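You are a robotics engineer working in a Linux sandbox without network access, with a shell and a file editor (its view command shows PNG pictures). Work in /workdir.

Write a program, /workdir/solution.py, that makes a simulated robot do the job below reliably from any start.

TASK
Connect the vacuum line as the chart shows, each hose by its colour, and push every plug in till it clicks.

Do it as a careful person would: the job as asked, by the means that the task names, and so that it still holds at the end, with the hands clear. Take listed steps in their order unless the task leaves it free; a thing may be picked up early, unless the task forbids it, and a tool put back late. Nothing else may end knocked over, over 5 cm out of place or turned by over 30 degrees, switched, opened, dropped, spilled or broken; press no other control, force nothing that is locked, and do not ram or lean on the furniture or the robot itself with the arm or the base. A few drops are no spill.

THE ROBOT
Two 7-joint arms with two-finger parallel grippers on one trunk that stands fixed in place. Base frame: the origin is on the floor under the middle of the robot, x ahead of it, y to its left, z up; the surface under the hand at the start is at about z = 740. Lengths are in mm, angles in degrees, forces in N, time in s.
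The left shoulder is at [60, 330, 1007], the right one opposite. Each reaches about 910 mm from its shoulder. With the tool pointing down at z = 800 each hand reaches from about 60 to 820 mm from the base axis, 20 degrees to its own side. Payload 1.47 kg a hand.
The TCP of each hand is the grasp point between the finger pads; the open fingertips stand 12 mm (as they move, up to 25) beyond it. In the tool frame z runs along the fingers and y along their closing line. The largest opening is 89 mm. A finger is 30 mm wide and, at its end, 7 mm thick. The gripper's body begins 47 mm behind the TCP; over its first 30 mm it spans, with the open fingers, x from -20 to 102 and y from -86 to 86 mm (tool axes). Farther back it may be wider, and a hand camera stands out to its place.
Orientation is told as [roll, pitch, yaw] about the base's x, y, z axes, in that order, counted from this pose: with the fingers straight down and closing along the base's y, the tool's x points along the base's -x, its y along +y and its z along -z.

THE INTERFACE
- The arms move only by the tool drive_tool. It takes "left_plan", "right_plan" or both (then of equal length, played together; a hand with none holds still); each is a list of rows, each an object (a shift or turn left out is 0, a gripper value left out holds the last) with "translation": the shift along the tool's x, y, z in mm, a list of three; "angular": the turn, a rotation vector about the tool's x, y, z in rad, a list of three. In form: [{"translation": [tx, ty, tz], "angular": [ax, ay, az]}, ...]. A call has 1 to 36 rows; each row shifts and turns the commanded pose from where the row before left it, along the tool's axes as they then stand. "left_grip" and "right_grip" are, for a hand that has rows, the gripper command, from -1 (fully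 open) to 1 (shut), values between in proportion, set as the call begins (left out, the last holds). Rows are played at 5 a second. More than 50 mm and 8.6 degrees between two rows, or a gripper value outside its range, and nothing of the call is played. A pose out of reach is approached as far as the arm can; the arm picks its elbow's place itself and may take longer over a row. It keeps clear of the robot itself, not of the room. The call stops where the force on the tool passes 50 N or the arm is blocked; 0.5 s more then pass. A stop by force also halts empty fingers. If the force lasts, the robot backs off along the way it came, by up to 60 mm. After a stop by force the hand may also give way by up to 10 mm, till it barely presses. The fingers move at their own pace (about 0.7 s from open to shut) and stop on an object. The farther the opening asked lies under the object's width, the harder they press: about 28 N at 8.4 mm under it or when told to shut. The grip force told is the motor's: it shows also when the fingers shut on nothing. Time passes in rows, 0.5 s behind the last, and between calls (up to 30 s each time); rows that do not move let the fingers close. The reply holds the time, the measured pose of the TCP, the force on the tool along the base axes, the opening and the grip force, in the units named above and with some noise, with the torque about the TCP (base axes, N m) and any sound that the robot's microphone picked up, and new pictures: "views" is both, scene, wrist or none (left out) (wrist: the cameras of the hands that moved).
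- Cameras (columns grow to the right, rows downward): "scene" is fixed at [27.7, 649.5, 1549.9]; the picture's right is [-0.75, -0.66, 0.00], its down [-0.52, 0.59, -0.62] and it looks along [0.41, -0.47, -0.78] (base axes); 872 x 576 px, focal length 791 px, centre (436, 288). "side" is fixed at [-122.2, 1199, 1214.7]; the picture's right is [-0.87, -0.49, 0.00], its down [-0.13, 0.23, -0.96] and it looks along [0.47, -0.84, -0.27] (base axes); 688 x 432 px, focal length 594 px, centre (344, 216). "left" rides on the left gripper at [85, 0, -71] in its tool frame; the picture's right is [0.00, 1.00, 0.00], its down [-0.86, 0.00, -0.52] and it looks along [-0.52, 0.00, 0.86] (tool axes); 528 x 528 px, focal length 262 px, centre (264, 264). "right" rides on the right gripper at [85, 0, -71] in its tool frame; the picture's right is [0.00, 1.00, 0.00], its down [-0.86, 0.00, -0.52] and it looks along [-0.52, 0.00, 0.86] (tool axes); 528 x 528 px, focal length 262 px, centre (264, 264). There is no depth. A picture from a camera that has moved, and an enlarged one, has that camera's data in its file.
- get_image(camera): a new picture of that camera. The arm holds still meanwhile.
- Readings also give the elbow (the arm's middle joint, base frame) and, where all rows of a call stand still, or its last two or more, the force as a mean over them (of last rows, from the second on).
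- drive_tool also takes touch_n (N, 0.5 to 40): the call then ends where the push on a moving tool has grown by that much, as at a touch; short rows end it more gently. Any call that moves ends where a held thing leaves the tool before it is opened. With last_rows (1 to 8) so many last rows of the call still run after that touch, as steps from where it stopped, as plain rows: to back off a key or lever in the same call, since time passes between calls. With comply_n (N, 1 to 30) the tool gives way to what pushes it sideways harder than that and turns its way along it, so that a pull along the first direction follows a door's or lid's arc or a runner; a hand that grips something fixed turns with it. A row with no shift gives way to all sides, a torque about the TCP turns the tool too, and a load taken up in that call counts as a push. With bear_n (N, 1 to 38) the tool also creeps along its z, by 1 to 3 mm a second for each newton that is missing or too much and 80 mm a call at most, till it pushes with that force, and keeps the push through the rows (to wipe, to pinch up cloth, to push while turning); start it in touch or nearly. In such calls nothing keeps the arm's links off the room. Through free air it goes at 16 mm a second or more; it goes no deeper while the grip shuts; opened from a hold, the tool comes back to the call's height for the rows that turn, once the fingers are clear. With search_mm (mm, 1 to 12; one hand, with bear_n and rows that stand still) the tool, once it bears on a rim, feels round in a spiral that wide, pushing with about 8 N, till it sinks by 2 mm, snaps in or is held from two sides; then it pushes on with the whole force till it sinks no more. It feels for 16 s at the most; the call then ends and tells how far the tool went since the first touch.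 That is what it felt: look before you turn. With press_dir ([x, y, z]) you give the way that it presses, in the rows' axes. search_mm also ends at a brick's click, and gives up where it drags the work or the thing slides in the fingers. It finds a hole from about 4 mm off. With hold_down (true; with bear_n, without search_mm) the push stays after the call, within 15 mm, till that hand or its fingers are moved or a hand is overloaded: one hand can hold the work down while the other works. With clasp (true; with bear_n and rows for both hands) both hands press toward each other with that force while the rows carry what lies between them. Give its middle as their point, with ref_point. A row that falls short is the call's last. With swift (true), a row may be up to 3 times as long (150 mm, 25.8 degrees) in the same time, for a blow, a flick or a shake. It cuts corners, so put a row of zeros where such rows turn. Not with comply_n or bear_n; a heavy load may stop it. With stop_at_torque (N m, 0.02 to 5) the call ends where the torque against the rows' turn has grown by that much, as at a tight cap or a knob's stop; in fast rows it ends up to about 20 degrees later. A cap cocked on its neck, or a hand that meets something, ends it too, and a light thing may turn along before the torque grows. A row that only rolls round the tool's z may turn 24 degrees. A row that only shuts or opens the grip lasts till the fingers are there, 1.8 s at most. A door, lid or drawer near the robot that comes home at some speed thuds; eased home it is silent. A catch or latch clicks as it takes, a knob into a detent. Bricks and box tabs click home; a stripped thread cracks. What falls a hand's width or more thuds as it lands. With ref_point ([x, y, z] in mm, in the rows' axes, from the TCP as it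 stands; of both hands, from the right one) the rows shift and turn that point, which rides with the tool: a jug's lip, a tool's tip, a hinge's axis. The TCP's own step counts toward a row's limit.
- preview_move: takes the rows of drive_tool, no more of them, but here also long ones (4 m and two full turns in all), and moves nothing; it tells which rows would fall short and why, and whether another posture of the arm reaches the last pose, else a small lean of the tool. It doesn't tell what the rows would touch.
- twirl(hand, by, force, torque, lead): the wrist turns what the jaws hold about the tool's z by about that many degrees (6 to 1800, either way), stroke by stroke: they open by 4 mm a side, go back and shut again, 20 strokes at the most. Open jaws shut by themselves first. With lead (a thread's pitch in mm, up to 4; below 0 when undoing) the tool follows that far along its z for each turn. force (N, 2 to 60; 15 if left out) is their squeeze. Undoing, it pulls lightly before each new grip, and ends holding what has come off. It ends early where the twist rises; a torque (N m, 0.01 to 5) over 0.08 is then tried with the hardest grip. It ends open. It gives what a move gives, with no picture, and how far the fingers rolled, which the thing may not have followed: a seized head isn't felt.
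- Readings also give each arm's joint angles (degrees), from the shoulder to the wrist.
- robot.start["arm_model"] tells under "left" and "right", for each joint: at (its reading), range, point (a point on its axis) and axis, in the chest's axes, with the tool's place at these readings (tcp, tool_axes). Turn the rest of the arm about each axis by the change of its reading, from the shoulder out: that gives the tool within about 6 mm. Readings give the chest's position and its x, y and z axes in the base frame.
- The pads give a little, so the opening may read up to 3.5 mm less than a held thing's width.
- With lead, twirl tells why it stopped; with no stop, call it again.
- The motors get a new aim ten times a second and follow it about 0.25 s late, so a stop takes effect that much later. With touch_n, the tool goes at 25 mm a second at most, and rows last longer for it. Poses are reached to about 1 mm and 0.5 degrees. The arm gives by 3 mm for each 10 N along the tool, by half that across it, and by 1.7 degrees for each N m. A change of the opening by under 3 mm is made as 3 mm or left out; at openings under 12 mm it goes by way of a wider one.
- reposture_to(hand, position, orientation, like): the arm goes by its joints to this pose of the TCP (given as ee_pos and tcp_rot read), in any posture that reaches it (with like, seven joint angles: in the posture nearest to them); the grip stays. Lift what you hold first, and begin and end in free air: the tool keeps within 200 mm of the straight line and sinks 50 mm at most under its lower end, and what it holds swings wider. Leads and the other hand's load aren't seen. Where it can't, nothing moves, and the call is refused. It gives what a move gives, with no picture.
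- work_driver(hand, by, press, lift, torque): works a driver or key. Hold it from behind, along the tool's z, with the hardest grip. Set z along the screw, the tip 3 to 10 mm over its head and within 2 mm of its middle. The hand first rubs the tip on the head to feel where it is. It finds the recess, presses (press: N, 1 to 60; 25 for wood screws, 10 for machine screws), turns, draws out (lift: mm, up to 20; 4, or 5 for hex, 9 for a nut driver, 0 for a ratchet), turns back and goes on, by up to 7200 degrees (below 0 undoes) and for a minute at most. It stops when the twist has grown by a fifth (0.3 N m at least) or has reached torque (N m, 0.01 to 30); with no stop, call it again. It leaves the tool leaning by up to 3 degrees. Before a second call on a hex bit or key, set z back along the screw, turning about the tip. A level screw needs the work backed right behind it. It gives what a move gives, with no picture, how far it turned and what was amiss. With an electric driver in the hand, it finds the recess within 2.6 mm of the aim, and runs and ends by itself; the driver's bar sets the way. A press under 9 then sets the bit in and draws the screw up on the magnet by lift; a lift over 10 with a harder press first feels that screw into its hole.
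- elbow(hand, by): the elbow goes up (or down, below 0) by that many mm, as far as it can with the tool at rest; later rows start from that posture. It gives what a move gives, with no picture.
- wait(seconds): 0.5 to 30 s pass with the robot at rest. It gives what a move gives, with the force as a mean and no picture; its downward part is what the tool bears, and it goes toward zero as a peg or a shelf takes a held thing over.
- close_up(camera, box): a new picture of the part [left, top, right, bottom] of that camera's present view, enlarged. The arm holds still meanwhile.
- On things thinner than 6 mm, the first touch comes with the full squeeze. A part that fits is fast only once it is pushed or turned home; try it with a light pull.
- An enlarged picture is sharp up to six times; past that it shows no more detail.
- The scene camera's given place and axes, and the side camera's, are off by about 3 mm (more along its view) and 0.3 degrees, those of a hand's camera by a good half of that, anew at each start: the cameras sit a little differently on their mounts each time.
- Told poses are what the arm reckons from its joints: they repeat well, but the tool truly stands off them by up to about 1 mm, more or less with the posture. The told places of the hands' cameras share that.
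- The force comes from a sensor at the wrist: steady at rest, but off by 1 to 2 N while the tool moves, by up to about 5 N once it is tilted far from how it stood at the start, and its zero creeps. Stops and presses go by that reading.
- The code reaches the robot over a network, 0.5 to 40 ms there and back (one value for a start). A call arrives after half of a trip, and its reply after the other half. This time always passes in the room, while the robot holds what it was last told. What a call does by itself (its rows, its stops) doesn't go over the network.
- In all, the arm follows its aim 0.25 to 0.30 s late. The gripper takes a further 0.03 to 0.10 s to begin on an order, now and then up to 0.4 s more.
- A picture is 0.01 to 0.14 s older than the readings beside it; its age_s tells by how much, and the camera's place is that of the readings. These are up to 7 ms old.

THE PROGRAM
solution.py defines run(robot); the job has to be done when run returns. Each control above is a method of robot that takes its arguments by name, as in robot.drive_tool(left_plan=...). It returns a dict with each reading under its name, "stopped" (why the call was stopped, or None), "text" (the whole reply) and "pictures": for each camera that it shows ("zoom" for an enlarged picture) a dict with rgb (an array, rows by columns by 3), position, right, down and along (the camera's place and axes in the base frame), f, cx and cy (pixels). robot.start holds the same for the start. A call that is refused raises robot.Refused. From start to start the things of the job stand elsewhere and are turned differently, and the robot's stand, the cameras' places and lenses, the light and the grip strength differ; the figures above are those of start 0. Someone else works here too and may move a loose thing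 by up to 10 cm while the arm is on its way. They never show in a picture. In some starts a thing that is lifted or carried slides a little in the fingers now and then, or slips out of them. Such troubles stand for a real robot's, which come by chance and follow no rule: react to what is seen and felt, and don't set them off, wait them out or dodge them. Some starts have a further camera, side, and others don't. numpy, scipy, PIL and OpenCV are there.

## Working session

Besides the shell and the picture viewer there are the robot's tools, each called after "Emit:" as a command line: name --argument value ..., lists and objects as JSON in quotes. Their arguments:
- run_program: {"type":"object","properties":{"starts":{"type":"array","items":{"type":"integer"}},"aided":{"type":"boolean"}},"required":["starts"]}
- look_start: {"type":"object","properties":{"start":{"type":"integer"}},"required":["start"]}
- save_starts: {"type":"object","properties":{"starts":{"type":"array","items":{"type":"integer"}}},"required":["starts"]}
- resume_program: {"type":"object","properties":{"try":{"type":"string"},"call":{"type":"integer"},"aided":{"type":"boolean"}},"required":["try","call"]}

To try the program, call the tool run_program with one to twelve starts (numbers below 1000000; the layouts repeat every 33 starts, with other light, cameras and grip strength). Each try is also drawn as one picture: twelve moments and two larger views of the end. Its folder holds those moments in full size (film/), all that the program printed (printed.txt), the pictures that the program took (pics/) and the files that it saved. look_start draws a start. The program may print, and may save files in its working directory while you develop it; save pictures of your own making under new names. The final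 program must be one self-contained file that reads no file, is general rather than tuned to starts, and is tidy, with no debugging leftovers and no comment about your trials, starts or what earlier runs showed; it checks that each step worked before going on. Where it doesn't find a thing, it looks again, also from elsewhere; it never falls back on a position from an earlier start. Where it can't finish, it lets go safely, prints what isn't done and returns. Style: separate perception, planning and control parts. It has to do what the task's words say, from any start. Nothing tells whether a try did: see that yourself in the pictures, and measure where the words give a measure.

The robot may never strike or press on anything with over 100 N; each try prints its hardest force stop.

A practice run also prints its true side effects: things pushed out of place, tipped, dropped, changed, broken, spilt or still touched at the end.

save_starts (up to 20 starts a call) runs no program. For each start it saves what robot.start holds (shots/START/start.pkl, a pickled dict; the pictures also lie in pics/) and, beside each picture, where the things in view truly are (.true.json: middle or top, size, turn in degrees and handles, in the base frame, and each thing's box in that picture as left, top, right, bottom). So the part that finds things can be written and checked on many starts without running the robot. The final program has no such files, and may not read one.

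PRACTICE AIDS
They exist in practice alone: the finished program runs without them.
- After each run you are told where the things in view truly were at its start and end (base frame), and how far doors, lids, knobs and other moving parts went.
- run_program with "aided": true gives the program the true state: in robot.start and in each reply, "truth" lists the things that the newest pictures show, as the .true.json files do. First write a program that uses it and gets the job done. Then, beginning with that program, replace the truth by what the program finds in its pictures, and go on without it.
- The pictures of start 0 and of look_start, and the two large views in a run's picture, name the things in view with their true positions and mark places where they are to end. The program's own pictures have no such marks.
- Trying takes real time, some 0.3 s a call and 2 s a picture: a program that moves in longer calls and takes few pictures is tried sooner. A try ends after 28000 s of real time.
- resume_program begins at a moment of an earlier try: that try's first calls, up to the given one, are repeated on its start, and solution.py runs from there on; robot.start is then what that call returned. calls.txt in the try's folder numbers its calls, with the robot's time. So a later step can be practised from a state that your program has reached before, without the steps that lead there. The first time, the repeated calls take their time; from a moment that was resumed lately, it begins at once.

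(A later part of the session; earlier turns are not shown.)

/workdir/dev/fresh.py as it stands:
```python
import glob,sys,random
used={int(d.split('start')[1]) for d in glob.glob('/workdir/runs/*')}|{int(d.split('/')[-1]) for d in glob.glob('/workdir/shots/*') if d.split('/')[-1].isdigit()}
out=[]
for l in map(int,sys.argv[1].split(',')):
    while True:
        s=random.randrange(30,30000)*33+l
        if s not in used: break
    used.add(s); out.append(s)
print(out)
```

Emit:
run_program --starts '[281380,352363,532081,243001,100996,75388,520987,869963,106112,798230,140441,4696]'

```text
start 281380: the program ran to its end; ended at 722 s after 450 calls; force stops 0; side effects: none; picture: runs/047_start281380/film.png
truly, at the start (base frame, mm): black hose middle [248.0, 244.0, 747.0]; black hose plug middle [333.0, 340.0, 749.0], turned -69.0 degrees; black hose plug middle [383.0, 239.0, 750.0], turned -69.0 degrees; white hose middle [357.0, 213.0, 745.0]; white hose plug middle [479.0, 266.0, 749.0], turned -92.0 degrees; white hose plug middle [474.0, 150.0, 749.0], turned -92.0 degrees; red hose middle [379.0, -122.0, 746.0]; red hose plug middle [395.0, 1.0, 749.0], turned -37.0 degrees; red hose plug middle [491.0, -45.0, 750.0], turned -31.0 degrees; green hose middle [386.0, -129.0, 749.0]; green hose plug middle [517.0, -136.0, 750.0], turned -119.0 degrees; green hose plug middle [465.0, -238.0, 750.0], turned -120.0 degrees; blue hose middle [432.0, -235.0, 749.0]; blue hose plug middle [558.0, -192.0, 749.0], turned -97.0 degrees; blue hose plug middle [543.0, -306.0, 749.0], turned -96.0 degrees
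truly, at the end (base frame, mm): black hose middle [393.0, 295.0, 762.0]; black hose plug middle [503.0, 365.0, 781.0], turned -83.0 degrees; black hose plug middle [517.0, 254.0, 781.0], turned -83.0 degrees; white hose middle [427.0, 89.0, 765.0]; white hose plug middle [523.0, 208.0, 781.0], turned -82.0 degrees; white hose plug middle [549.0, -3.0, 781.0], turned -84.0 degrees; red hose middle [438.0, -7.0, 762.0]; red hose plug middle [536.0, 107.0, 781.0], turned -82.0 degrees; red hose plug middle [561.0, -94.0, 781.0], turned -83.0 degrees; green hose middle [458.0, -164.0, 761.0]; green hose plug middle [555.0, -49.0, 781.0], turned -83.0 degrees; green hose plug middle [581.0, -250.0, 781.0], turned -84.0 degrees; blue hose middle [477.0, -273.0, 767.0]; blue hose plug middle [567.0, -140.0, 781.0], turned -82.0 degrees; blue hose plug middle [598.0, -379.0, 781.0], turned -83.0 degrees

start 352363: the program ran to its end; ended at 740 s after 452 calls; force stops 0; side effects: none; picture: runs/047_start352363/film.png
truly, at the start (base frame, mm): black hose middle [248.0, 244.0, 742.0]; black hose plug middle [333.0, 340.0, 745.0], turned -69.0 degrees; black hose plug middle [383.0, 239.0, 745.0], turned -69.0 degrees; white hose middle [357.0, 213.0, 740.0]; white hose plug middle [479.0, 266.0, 745.0], turned -92.0 degrees; white hose plug middle [474.0, 150.0, 745.0], turned -92.0 degrees; red hose middle [379.0, -122.0, 742.0]; red hose plug middle [395.0, 1.0, 745.0], turned -37.0 degrees; red hose plug middle [491.0, -45.0, 746.0], turned -31.0 degrees; green hose middle [386.0, -129.0, 745.0]; green hose plug middle [517.0, -136.0, 745.0], turned -119.0 degrees; green hose plug middle [465.0, -238.0, 745.0], turned -120.0 degrees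; blue hose middle [432.0, -235.0, 744.0]; blue hose plug middle [558.0, -192.0, 745.0], turned -97.0 degrees; blue hose plug middle [543.0, -306.0, 745.0], turned -96.0 degrees
truly, at the end (base frame, mm): black hose middle [393.0, 295.0, 758.0]; black hose plug middle [503.0, 365.0, 776.0], turned -83.0 degrees; black hose plug middle [517.0, 254.0, 776.0], turned -83.0 degrees; white hose middle [426.0, 89.0, 760.0]; white hose plug middle [523.0, 208.0, 776.0], turned -82.0 degrees; white hose plug middle [549.0, -3.0, 776.0], turned -84.0 degrees; red hose middle [438.0, -7.0, 758.0]; red hose plug middle [536.0, 107.0, 776.0], turned -82.0 degrees; red hose plug middle [561.0, -94.0, 776.0], turned -83.0 degrees; green hose middle [458.0, -163.0, 756.0]; green hose plug middle [555.0, -49.0, 776.0], turned -82.0 degrees; green hose plug middle [581.0, -250.0, 776.0], turned -83.0 degrees; blue hose middle [477.0, -273.0, 762.0]; blue hose plug middle [567.0, -140.0, 776.0], turned -83.0 degrees; blue hose plug middle [598.0, -379.0, 776.0], turned -83.0 degrees

start 532081: the program ran to its end; ended at 732 s after 474 calls; force stops 0; side effects: none; picture: runs/047_start532081/film.png
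truly, at the start (base frame, mm): black hose middle [248.0, 244.0, 739.0]; black hose plug middle [333.0, 340.0, 742.0], turned -69.0 degrees; black hose plug middle [383.0, 239.0, 742.0], turned -69.0 degrees; white hose middle [357.0, 213.0, 737.0]; white hose plug middle [479.0, 266.0, 742.0], turned -92.0 degrees; white hose plug middle [474.0, 150.0, 742.0], turned -92.0 degrees; red hose middle [379.0, -122.0, 738.0]; red hose plug middle [395.0, 1.0, 742.0], turned -37.0 degrees; red hose plug middle [491.0, -45.0, 742.0], turned -31.0 degrees; green hose middle [386.0, -129.0, 741.0]; green hose plug middle [517.0, -136.0, 742.0], turned -119.0 degrees; green hose plug middle [465.0, -238.0, 742.0], turned -120.0 degrees; blue hose middle [432.0, -235.0, 741.0]; blue hose plug middle [558.0, -192.0, 742.0], turned -97.0 degrees; blue hose plug middle [543.0, -306.0, 742.0], turned -96.0 degrees
truly, at the end (base frame, mm): black hose middle [393.0, 295.0, 754.0]; black hose plug middle [503.0, 365.0, 773.0], turned -83.0 degrees; black hose plug middle [517.0, 254.0, 773.0], turned -83.0 degrees; white hose middle [426.0, 89.0, 757.0]; white hose plug middle [523.0, 208.0, 773.0], turned -82.0 degrees; white hose plug middle [549.0, -3.0, 773.0], turned -84.0 degrees; red hose middle [439.0, -7.0, 754.0]; red hose plug middle [536.0, 107.0, 773.0], turned -82.0 degrees; red hose plug middle [561.0, -94.0, 773.0], turned -83.0 degrees; green hose middle [457.0, -165.0, 758.0]; green hose plug middle [555.0, -49.0, 773.0], turned -82.0 degrees; green hose plug middle [581.0, -250.0, 773.0], turned -84.0 degrees; blue hose middle [476.0, -273.0, 764.0]; blue hose plug middle [567.0, -140.0, 773.0], turned -82.0 degrees; blue hose plug middle [597.0, -379.0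, 773.0], turned -84.0 degrees

start 243001: the program ran to its end; ended at 843 s after 516 calls; force stops 0; side effects: none; picture: runs/047_start243001/film.png
truly, at the start (base frame, mm): black hose middle [248.0, 244.0, 750.0]; black hose plug middle [333.0, 340.0, 753.0], turned -69.0 degrees; black hose plug middle [383.0, 239.0, 753.0], turned -69.0 degrees; white hose middle [357.0, 213.0, 748.0]; white hose plug middle [479.0, 266.0, 753.0], turned -92.0 degrees; white hose plug middle [474.0, 150.0, 753.0], turned -92.0 degrees; red hose middle [379.0, -122.0, 749.0]; red hose plug middle [395.0, 1.0, 753.0], turned -37.0 degrees; red hose plug middle [491.0, -45.0, 753.0], turned -31.0 degrees; green hose middle [386.0, -129.0, 752.0]; green hose plug middle [517.0, -136.0, 753.0], turned -119.0 degrees; green hose plug middle [465.0, -238.0, 753.0], turned -120.0 degrees; blue hose middle [432.0, -235.0, 752.0]; blue hose plug middle [558.0, -192.0, 753.0], turned -97.0 degrees; blue hose plug middle [543.0, -306.0, 753.0], turned -96.0 degrees
truly, at the end (base frame, mm): black hose middle [393.0, 295.0, 765.0]; black hose plug middle [503.0, 365.0, 784.0], turned -83.0 degrees; black hose plug middle [517.0, 254.0, 784.0], turned -82.0 degrees; white hose middle [427.0, 89.0, 768.0]; white hose plug middle [523.0, 208.0, 784.0], turned -82.0 degrees; white hose plug middle [549.0, -3.0, 784.0], turned -84.0 degrees; red hose middle [440.0, -10.0, 764.0]; red hose plug middle [536.0, 107.0, 784.0], turned -82.0 degrees; red hose plug middle [561.0, -94.0, 784.0], turned -83.0 degrees; green hose middle [458.0, -166.0, 767.0]; green hose plug middle [555.0, -49.0, 784.0], turned -82.0 degrees; green hose plug middle [581.0, -250.0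, 784.0], turned -84.0 degrees; blue hose middle [477.0, -273.0, 771.0]; blue hose plug middle [567.0, -140.0, 784.0], turned -82.0 degrees; blue hose plug middle [598.0, -379.0, 784.0], turned -83.0 degrees

start 100996: the program ran to its end; ended at 628 s after 381 calls; force stops 0; side effects: none; picture: runs/047_start100996/film.png
truly, at the start (base frame, mm): black hose middle [281.0, 442.0, 740.0]; black hose plug middle [413.0, 443.0, 744.0], turned -116.0 degrees; black hose plug middle [363.0, 338.0, 744.0], turned -116.0 degrees; white hose middle [275.0, 165.0, 742.0]; white hose plug middle [397.0, 119.0, 744.0], turned -133.0 degrees; white hose plug middle [348.0, 77.0, 744.0], turned -111.0 degrees; red hose middle [330.0, 158.0, 740.0]; red hose plug middle [460.0, 175.0, 744.0], turned -112.0 degrees; red hose plug middle [424.0, 63.0, 744.0], turned -108.0 degrees; green hose middle [294.0, -135.0, 742.0]; green hose plug middle [385.0, -33.0, 744.0], turned -66.0 degrees; green hose plug middle [422.0, -145.0, 744.0], turned -67.0 degrees; blue hose middle [280.0, -244.0, 741.0]; blue hose plug middle [398.0, -206.0, 745.0], turned -102.0 degrees; blue hose plug middle [398.0, -310.0, 744.0], turned -95.0 degrees
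truly, at the end (base frame, mm): black hose middle [369.0, 389.0, 757.0]; black hose plug middle [484.0, 449.0, 776.0], turned -88.0 degrees; black hose plug middle [488.0, 337.0, 776.0], turned -88.0 degrees; white hose middle [383.0, 181.0, 760.0]; white hose plug middle [489.0, 291.0, 776.0], turned -88.0 degrees; white hose plug middle [497.0, 78.0, 775.0], turned -88.0 degrees; red hose middle [386.0, 84.0, 756.0]; red hose plug middle [493.0, 189.0, 776.0], turned -88.0 degrees; red hose plug middle [500.0, -14.0, 776.0], turned -88.0 degrees; green hose middle [390.0, -73.0, 759.0]; green hose plug middle [498.0, 32.0, 776.0], turned -88.0 degrees; green hose plug middle [505.0, -170.0, 775.0], turned -88.0 degrees; blue hose middle [400.0, -184.0, 757.0]; blue hose plug middle [501.0, -60.0, 775.0], turned -88.0 degrees; blue hose plug middle [509.0, -300.0, 776.0], turned -88.0 degrees

start 75388: the program ran to its end; ended at 628 s after 381 calls; force stops 0; side effects: none; picture: runs/047_start75388/film.png
truly, at the start (base frame, mm): black hose middle [281.0, 442.0, 746.0]; black hose plug middle [413.0, 443.0, 751.0], turned -116.0 degrees; black hose plug middle [363.0, 338.0, 751.0], turned -116.0 degrees; white hose middle [275.0, 165.0, 748.0]; white hose plug middle [397.0, 119.0, 751.0], turned -133.0 degrees; white hose plug middle [348.0, 77.0, 751.0], turned -111.0 degrees; red hose middle [330.0, 158.0, 746.0]; red hose plug middle [460.0, 175.0, 751.0], turned -112.0 degrees; red hose plug middle [424.0, 63.0, 751.0], turned -108.0 degrees; green hose middle [294.0, -135.0, 749.0]; green hose plug middle [385.0, -33.0, 751.0], turned -66.0 degrees; green hose plug middle [422.0, -145.0, 751.0], turned -67.0 degrees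; blue hose middle [280.0, -244.0, 748.0]; blue hose plug middle [398.0, -206.0, 752.0], turned -102.0 degrees; blue hose plug middle [398.0, -310.0, 751.0], turned -95.0 degrees
truly, at the end (base frame, mm): black hose middle [369.0, 389.0, 763.0]; black hose plug middle [484.0, 449.0, 782.0], turned -88.0 degrees; black hose plug middle [488.0, 337.0, 782.0], turned -88.0 degrees; white hose middle [383.0, 181.0, 766.0]; white hose plug middle [489.0, 291.0, 782.0], turned -88.0 degrees; white hose plug middle [497.0, 78.0, 782.0], turned -88.0 degrees; red hose middle [386.0, 84.0, 763.0]; red hose plug middle [493.0, 189.0, 782.0], turned -88.0 degrees; red hose plug middle [500.0, -13.0, 782.0], turned -88.0 degrees; green hose middle [390.0, -73.0, 766.0]; green hose plug middle [498.0, 32.0, 782.0], turned -88.0 degrees; green hose plug middle [505.0, -171.0, 782.0], turned -88.0 degrees; blue hose middle [400.0, -183.0, 764.0]; blue hose plug middle [501.0, -60.0, 782.0], turned -88.0 degrees; blue hose plug middle [509.0, -300.0, 782.0], turned -88.0 degrees

start 520987: the program ran to its end; ended at 583 s after 356 calls; force stops 0; side effects: none; picture: runs/047_start520987/film.png
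truly, at the start (base frame, mm): black hose middle [281.0, 442.0, 737.0]; black hose plug middle [414.0, 443.0, 741.0], turned -116.0 degrees; black hose plug middle [363.0, 338.0, 741.0], turned -116.0 degrees; white hose middle [275.0, 165.0, 739.0]; white hose plug middle [397.0, 119.0, 741.0], turned -133.0 degrees; white hose plug middle [348.0, 76.0, 741.0], turned -111.0 degrees; red hose middle [330.0, 158.0, 737.0]; red hose plug middle [460.0, 175.0, 741.0], turned -112.0 degrees; red hose plug middle [424.0, 63.0, 741.0], turned -108.0 degrees; green hose middle [294.0, -135.0, 739.0]; green hose plug middle [385.0, -33.0, 741.0], turned -66.0 degrees; green hose plug middle [422.0, -145.0, 741.0], turned -67.0 degrees; blue hose middle [280.0, -244.0, 738.0]; blue hose plug middle [398.0, -207.0, 742.0], turned -102.0 degrees; blue hose plug middle [398.0, -310.0, 741.0], turned -95.0 degrees; crank middle [333.0, 950.0, 752.0], turned -88.0 degrees
truly, at the end (base frame, mm): black hose middle [369.0, 389.0, 754.0]; black hose plug middle [484.0, 449.0, 772.0], turned -88.0 degrees; black hose plug middle [488.0, 337.0, 773.0], turned -88.0 degrees; white hose middle [383.0, 181.0, 757.0]; white hose plug middle [489.0, 291.0, 773.0], turned -88.0 degrees; white hose plug middle [497.0, 78.0, 773.0], turned -88.0 degrees; red hose middle [386.0, 84.0, 753.0]; red hose plug middle [493.0, 189.0, 772.0], turned -88.0 degrees; red hose plug middle [500.0, -14.0, 773.0], turned -88.0 degrees; green hose middle [390.0, -73.0, 756.0]; green hose plug middle [498.0, 32.0, 773.0], turned -88.0 degrees; green hose plug middle [505.0, -171.0, 772.0], turned -88.0 degrees; blue hose middle [400.0, -183.0, 754.0]; blue hose plug middle [501.0, -60.0, 773.0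], turned -88.0 degrees; blue hose plug middle [509.0, -300.0, 772.0], turned -89.0 degrees

start 869963: the program ran to its end; ended at 686 s after 428 calls; force stops 0; side effects: none; picture: runs/047_start869963/film.png
truly, at the start (base frame, mm): black hose middle [325.0, 377.0, 748.0]; black hose plug middle [428.0, 459.0, 752.0], turned -77.0 degrees; black hose plug middle [454.0, 346.0, 752.0], turned -77.0 degrees; white hose middle [375.0, 252.0, 748.0]; white hose plug middle [504.0, 285.0, 752.0], turned -102.0 degrees; white hose plug middle [480.0, 171.0, 752.0], turned -102.0 degrees; red hose middle [365.0, 14.0, 750.0]; red hose plug middle [474.0, 99.0, 752.0], turned -76.0 degrees; red hose plug middle [487.0, -16.0, 752.0], turned -76.0 degrees; green hose middle [385.0, -104.0, 750.0]; green hose plug middle [501.0, -74.0, 753.0], turned -107.0 degrees; green hose plug middle [502.0, -181.0, 752.0], turned -102.0 degrees; blue hose middle [335.0, -150.0, 750.0]; blue hose plug middle [466.0, -147.0, 752.0], turned -114.0 degrees; blue hose plug middle [424.0, -244.0, 752.0], turned -111.0 degrees
truly, at the end (base frame, mm): black hose middle [450.0, 364.0, 765.0]; black hose plug middle [564.0, 427.0, 783.0], turned -86.0 degrees; black hose plug middle [571.0, 315.0, 783.0], turned -86.0 degrees; white hose middle [471.0, 156.0, 767.0]; white hose plug middle [574.0, 269.0, 783.0], turned -86.0 degrees; white hose plug middle [588.0, 57.0, 783.0], turned -87.0 degrees; red hose middle [478.0, 59.0, 765.0]; red hose plug middle [581.0, 168.0, 783.0], turned -86.0 degrees; red hose plug middle [594.0, -35.0, 783.0], turned -86.0 degrees; green hose middle [488.0, -97.0, 763.0]; green hose plug middle [591.0, 11.0, 783.0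], turned -86.0 degrees; green hose plug middle [605.0, -191.0, 783.0], turned -87.0 degrees; blue hose middle [499.0, -208.0, 769.0]; blue hose plug middle [597.0, -81.0, 783.0], turned -86.0 degrees; blue hose plug middle [613.0, -321.0, 783.0], turned -87.0 degrees

start 106112: the program ran to its end; ended at 697 s after 426 calls; force stops 0; side effects: none; picture: runs/047_start106112/film.png
truly, at the start (base frame, mm): black hose middle [325.0, 377.0, 747.0]; black hose plug middle [428.0, 459.0, 752.0], turned -77.0 degrees; black hose plug middle [454.0, 346.0, 752.0], turned -77.0 degrees; white hose middle [375.0, 252.0, 747.0]; white hose plug middle [504.0, 285.0, 752.0], turned -102.0 degrees; white hose plug middle [480.0, 171.0, 752.0], turned -102.0 degrees; red hose middle [365.0, 14.0, 750.0]; red hose plug middle [474.0, 99.0, 752.0], turned -76.0 degrees; red hose plug middle [487.0, -16.0, 752.0], turned -76.0 degrees; green hose middle [385.0, -104.0, 749.0]; green hose plug middle [501.0, -74.0, 753.0], turned -107.0 degrees; green hose plug middle [502.0, -181.0, 752.0], turned -102.0 degrees; blue hose middle [335.0, -150.0, 749.0]; blue hose plug middle [466.0, -147.0, 752.0], turned -114.0 degrees; blue hose plug middle [424.0, -244.0, 752.0], turned -111.0 degrees
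truly, at the end (base frame, mm): black hose middle [450.0, 364.0, 765.0]; black hose plug middle [564.0, 427.0, 783.0], turned -86.0 degrees; black hose plug middle [571.0, 315.0, 783.0], turned -86.0 degrees; white hose middle [472.0, 156.0, 764.0]; white hose plug middle [574.0, 269.0, 783.0], turned -86.0 degrees; white hose plug middle [588.0, 57.0, 783.0], turned -86.0 degrees; red hose middle [477.0, 58.0, 767.0]; red hose plug middle [581.0, 168.0, 783.0], turned -86.0 degrees; red hose plug middle [594.0, -35.0, 783.0], turned -87.0 degrees; green hose middle [488.0, -98.0, 763.0]; green hose plug middle [591.0, 11.0, 783.0], turned -86.0 degrees; green hose plug middle [605.0, -191.0, 783.0], turned -87.0 degrees; blue hose middle [499.0, -208.0, 769.0]; blue hose plug middle [597.0, -81.0, 783.0], turned -86.0 degrees; blue hose plug middle [613.0, -321.0, 783.0], turned -87.0 degrees

start 798230: the program ran to its end; ended at 600 s after 370 calls; force stops 0; side effects: none; picture: runs/047_start798230/film.png
truly, at the start (base frame, mm): black hose middle [224.0, 339.0, 746.0]; black hose plug middle [351.0, 379.0, 751.0], turned -99.0 degrees; black hose plug middle [333.0, 264.0, 751.0], turned -99.0 degrees; white hose middle [295.0, -24.0, 749.0]; white hose plug middle [340.0, 102.0, 751.0], turned -44.0 degrees; white hose plug middle [420.0, 17.0, 751.0], turned -47.0 degrees; red hose middle [409.0, 63.0, 750.0]; red hose plug middle [530.0, 120.0, 751.0], turned -93.0 degrees; red hose plug middle [523.0, 3.0, 751.0], turned -91.0 degrees; green hose middle [360.0, -115.0, 748.0]; green hose plug middle [481.0, -77.0, 751.0], turned -100.0 degrees; green hose plug middle [477.0, -181.0, 751.0], turned -97.0 degrees; blue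 hose middle [442.0, -265.0, 746.0]; blue hose plug middle [574.0, -246.0, 751.0], turned -108.0 degrees; blue hose plug middle [538.0, -356.0, 751.0], turned -108.0 degrees
truly, at the end (base frame, mm): black hose middle [399.0, 331.0, 764.0]; black hose plug middle [507.0, 404.0, 782.0], turned -82.0 degrees; black hose plug middle [523.0, 293.0, 782.0], turned -82.0 degrees; white hose middle [435.0, 127.0, 767.0]; white hose plug middle [529.0, 247.0, 782.0], turned -82.0 degrees; white hose plug middle [559.0, 37.0, 782.0], turned -82.0 degrees; red hose middle [447.0, 37.0, 768.0]; red hose plug middle [543.0, 146.0, 782.0], turned -82.0 degrees; red hose plug middle [571.0, -54.0, 782.0], turned -83.0 degrees; green hose middle [470.0, -125.0, 762.0]; green hose plug middle [565.0, -9.0, 782.0], turned -82.0 degrees; green hose plug middle [593.0, -210.0, 782.0], turned -82.0 degrees; blue hose middle [490.0, -234.0, 768.0]; blue hose plug middle [578.0, -100.0, 782.0], turned -82.0 degrees; blue hose plug middle [611.0, -339.0, 782.0], turned -83.0 degrees

start 140441: the program ran to its end; ended at 653 s after 409 calls; force stops 0; side effects: none; picture: runs/047_start140441/film.png
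truly, at the start (base frame, mm): black hose middle [224.0, 339.0, 750.0]; black hose plug middle [351.0, 379.0, 755.0], turned -99.0 degrees; black hose plug middle [334.0, 264.0, 755.0], turned -99.0 degrees; white hose middle [295.0, -24.0, 753.0]; white hose plug middle [340.0, 102.0, 755.0], turned -44.0 degrees; white hose plug middle [420.0, 17.0, 755.0], turned -47.0 degrees; red hose middle [409.0, 63.0, 755.0]; red hose plug middle [530.0, 119.0, 755.0], turned -93.0 degrees; red hose plug middle [523.0, 3.0, 755.0], turned -91.0 degrees; green hose middle [360.0, -115.0, 753.0]; green hose plug middle [481.0, -77.0, 755.0], turned -99.0 degrees; green hose plug middle [477.0, -181.0, 755.0], turned -97.0 degrees; blue hose middle [442.0, -265.0, 751.0]; blue hose plug middle [574.0, -246.0, 755.0], turned -108.0 degrees; blue hose plug middle [538.0, -356.0, 755.0], turned -108.0 degrees
truly, at the end (base frame, mm): black hose middle [399.0, 331.0, 768.0]; black hose plug middle [507.0, 404.0, 787.0], turned -82.0 degrees; black hose plug middle [523.0, 293.0, 787.0], turned -82.0 degrees; white hose middle [435.0, 126.0, 770.0]; white hose plug middle [529.0, 247.0, 786.0], turned -81.0 degrees; white hose plug middle [559.0, 36.0, 787.0], turned -82.0 degrees; red hose middle [449.0, 29.0, 769.0]; red hose plug middle [543.0, 146.0, 787.0], turned -81.0 degrees; red hose plug middle [571.0, -55.0, 787.0], turned -82.0 degrees; green hose middle [468.0, -125.0, 774.0]; green hose plug middle [565.0, -9.0, 787.0], turned -82.0 degrees; green hose plug middle [593.0, -210.0, 786.0], turned -83.0 degrees; blue hose middle [490.0, -234.0, 769.0]; blue hose plug middle [578.0, -100.0, 787.0], turned -82.0 degrees; blue hose plug middle [611.0, -339.0, 787.0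], turned -83.0 degrees

start 4696: the program ran to its end; ended at 779 s after 482 calls; force stops 0; side effects: none; picture: runs/047_start4696/film.png
truly, at the start (base frame, mm): black hose middle [347.0, 337.0, 741.0]; black hose plug middle [478.0, 358.0, 745.0], turned -107.0 degrees; black hose plug middle [445.0, 247.0, 745.0], turned -107.0 degrees; white hose middle [344.0, 260.0, 742.0]; white hose plug middle [468.0, 307.0, 745.0], turned -95.0 degrees; white hose plug middle [458.0, 192.0, 745.0], turned -95.0 degrees; red hose middle [358.0, 7.0, 742.0]; red hose plug middle [487.0, 26.0, 745.0], turned -107.0 degrees; red hose plug middle [458.0, -73.0, 745.0], turned -102.0 degrees; green hose middle [361.0, 35.0, 741.0]; green hose plug middle [470.0, 94.0, 745.0], turned -93.0 degrees; green hose plug middle [490.0, -23.0, 745.0], turned -93.0 degrees; blue hose middle [375.0, -212.0, 741.0]; blue hose plug middle [494.0, -152.0, 745.0], turned -89.0 degrees; blue hose plug middle [495.0, -268.0, 745.0], turned -89.0 degrees
truly, at the end (base frame, mm): black hose middle [381.0, 403.0, 757.0]; black hose plug middle [492.0, 470.0, 776.0], turned -85.0 degrees; black hose plug middle [503.0, 358.0, 776.0], turned -85.0 degrees; white hose middle [408.0, 196.0, 756.0]; white hose plug middle [507.0, 312.0, 776.0], turned -84.0 degrees; white hose plug middle [526.0, 100.0, 777.0], turned -85.0 degrees; red hose middle [415.0, 101.0, 758.0]; red hose plug middle [516.0, 211.0, 777.0], turned -85.0 degrees; red hose plug middle [535.0, 9.0, 776.0], turned -85.0 degrees; green hose middle [428.0, -53.0, 760.0]; green hose plug middle [531.0, 54.0, 776.0], turned -85.0 degrees; green hose plug middle [549.0, -147.0, 776.0], turned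 -86.0 degrees; blue hose middle [444.0, -167.0, 765.0]; blue hose plug middle [539.0, -37.0, 777.0], turned -84.0 degrees; blue hose plug middle [561.0, -277.0, 777.0], turned -85.0 degrees
```

```bash
cd /workdir; python3 dev/fresh.py 0,1,2,3,4,5,6,7,8,9,11,12; cat runs/047_*/printed.txt | head
```

```text
[674718, 644524, 13796, 941295, 130057, 363236, 850845, 921070, 336146, 505074, 78452, 489204]
```

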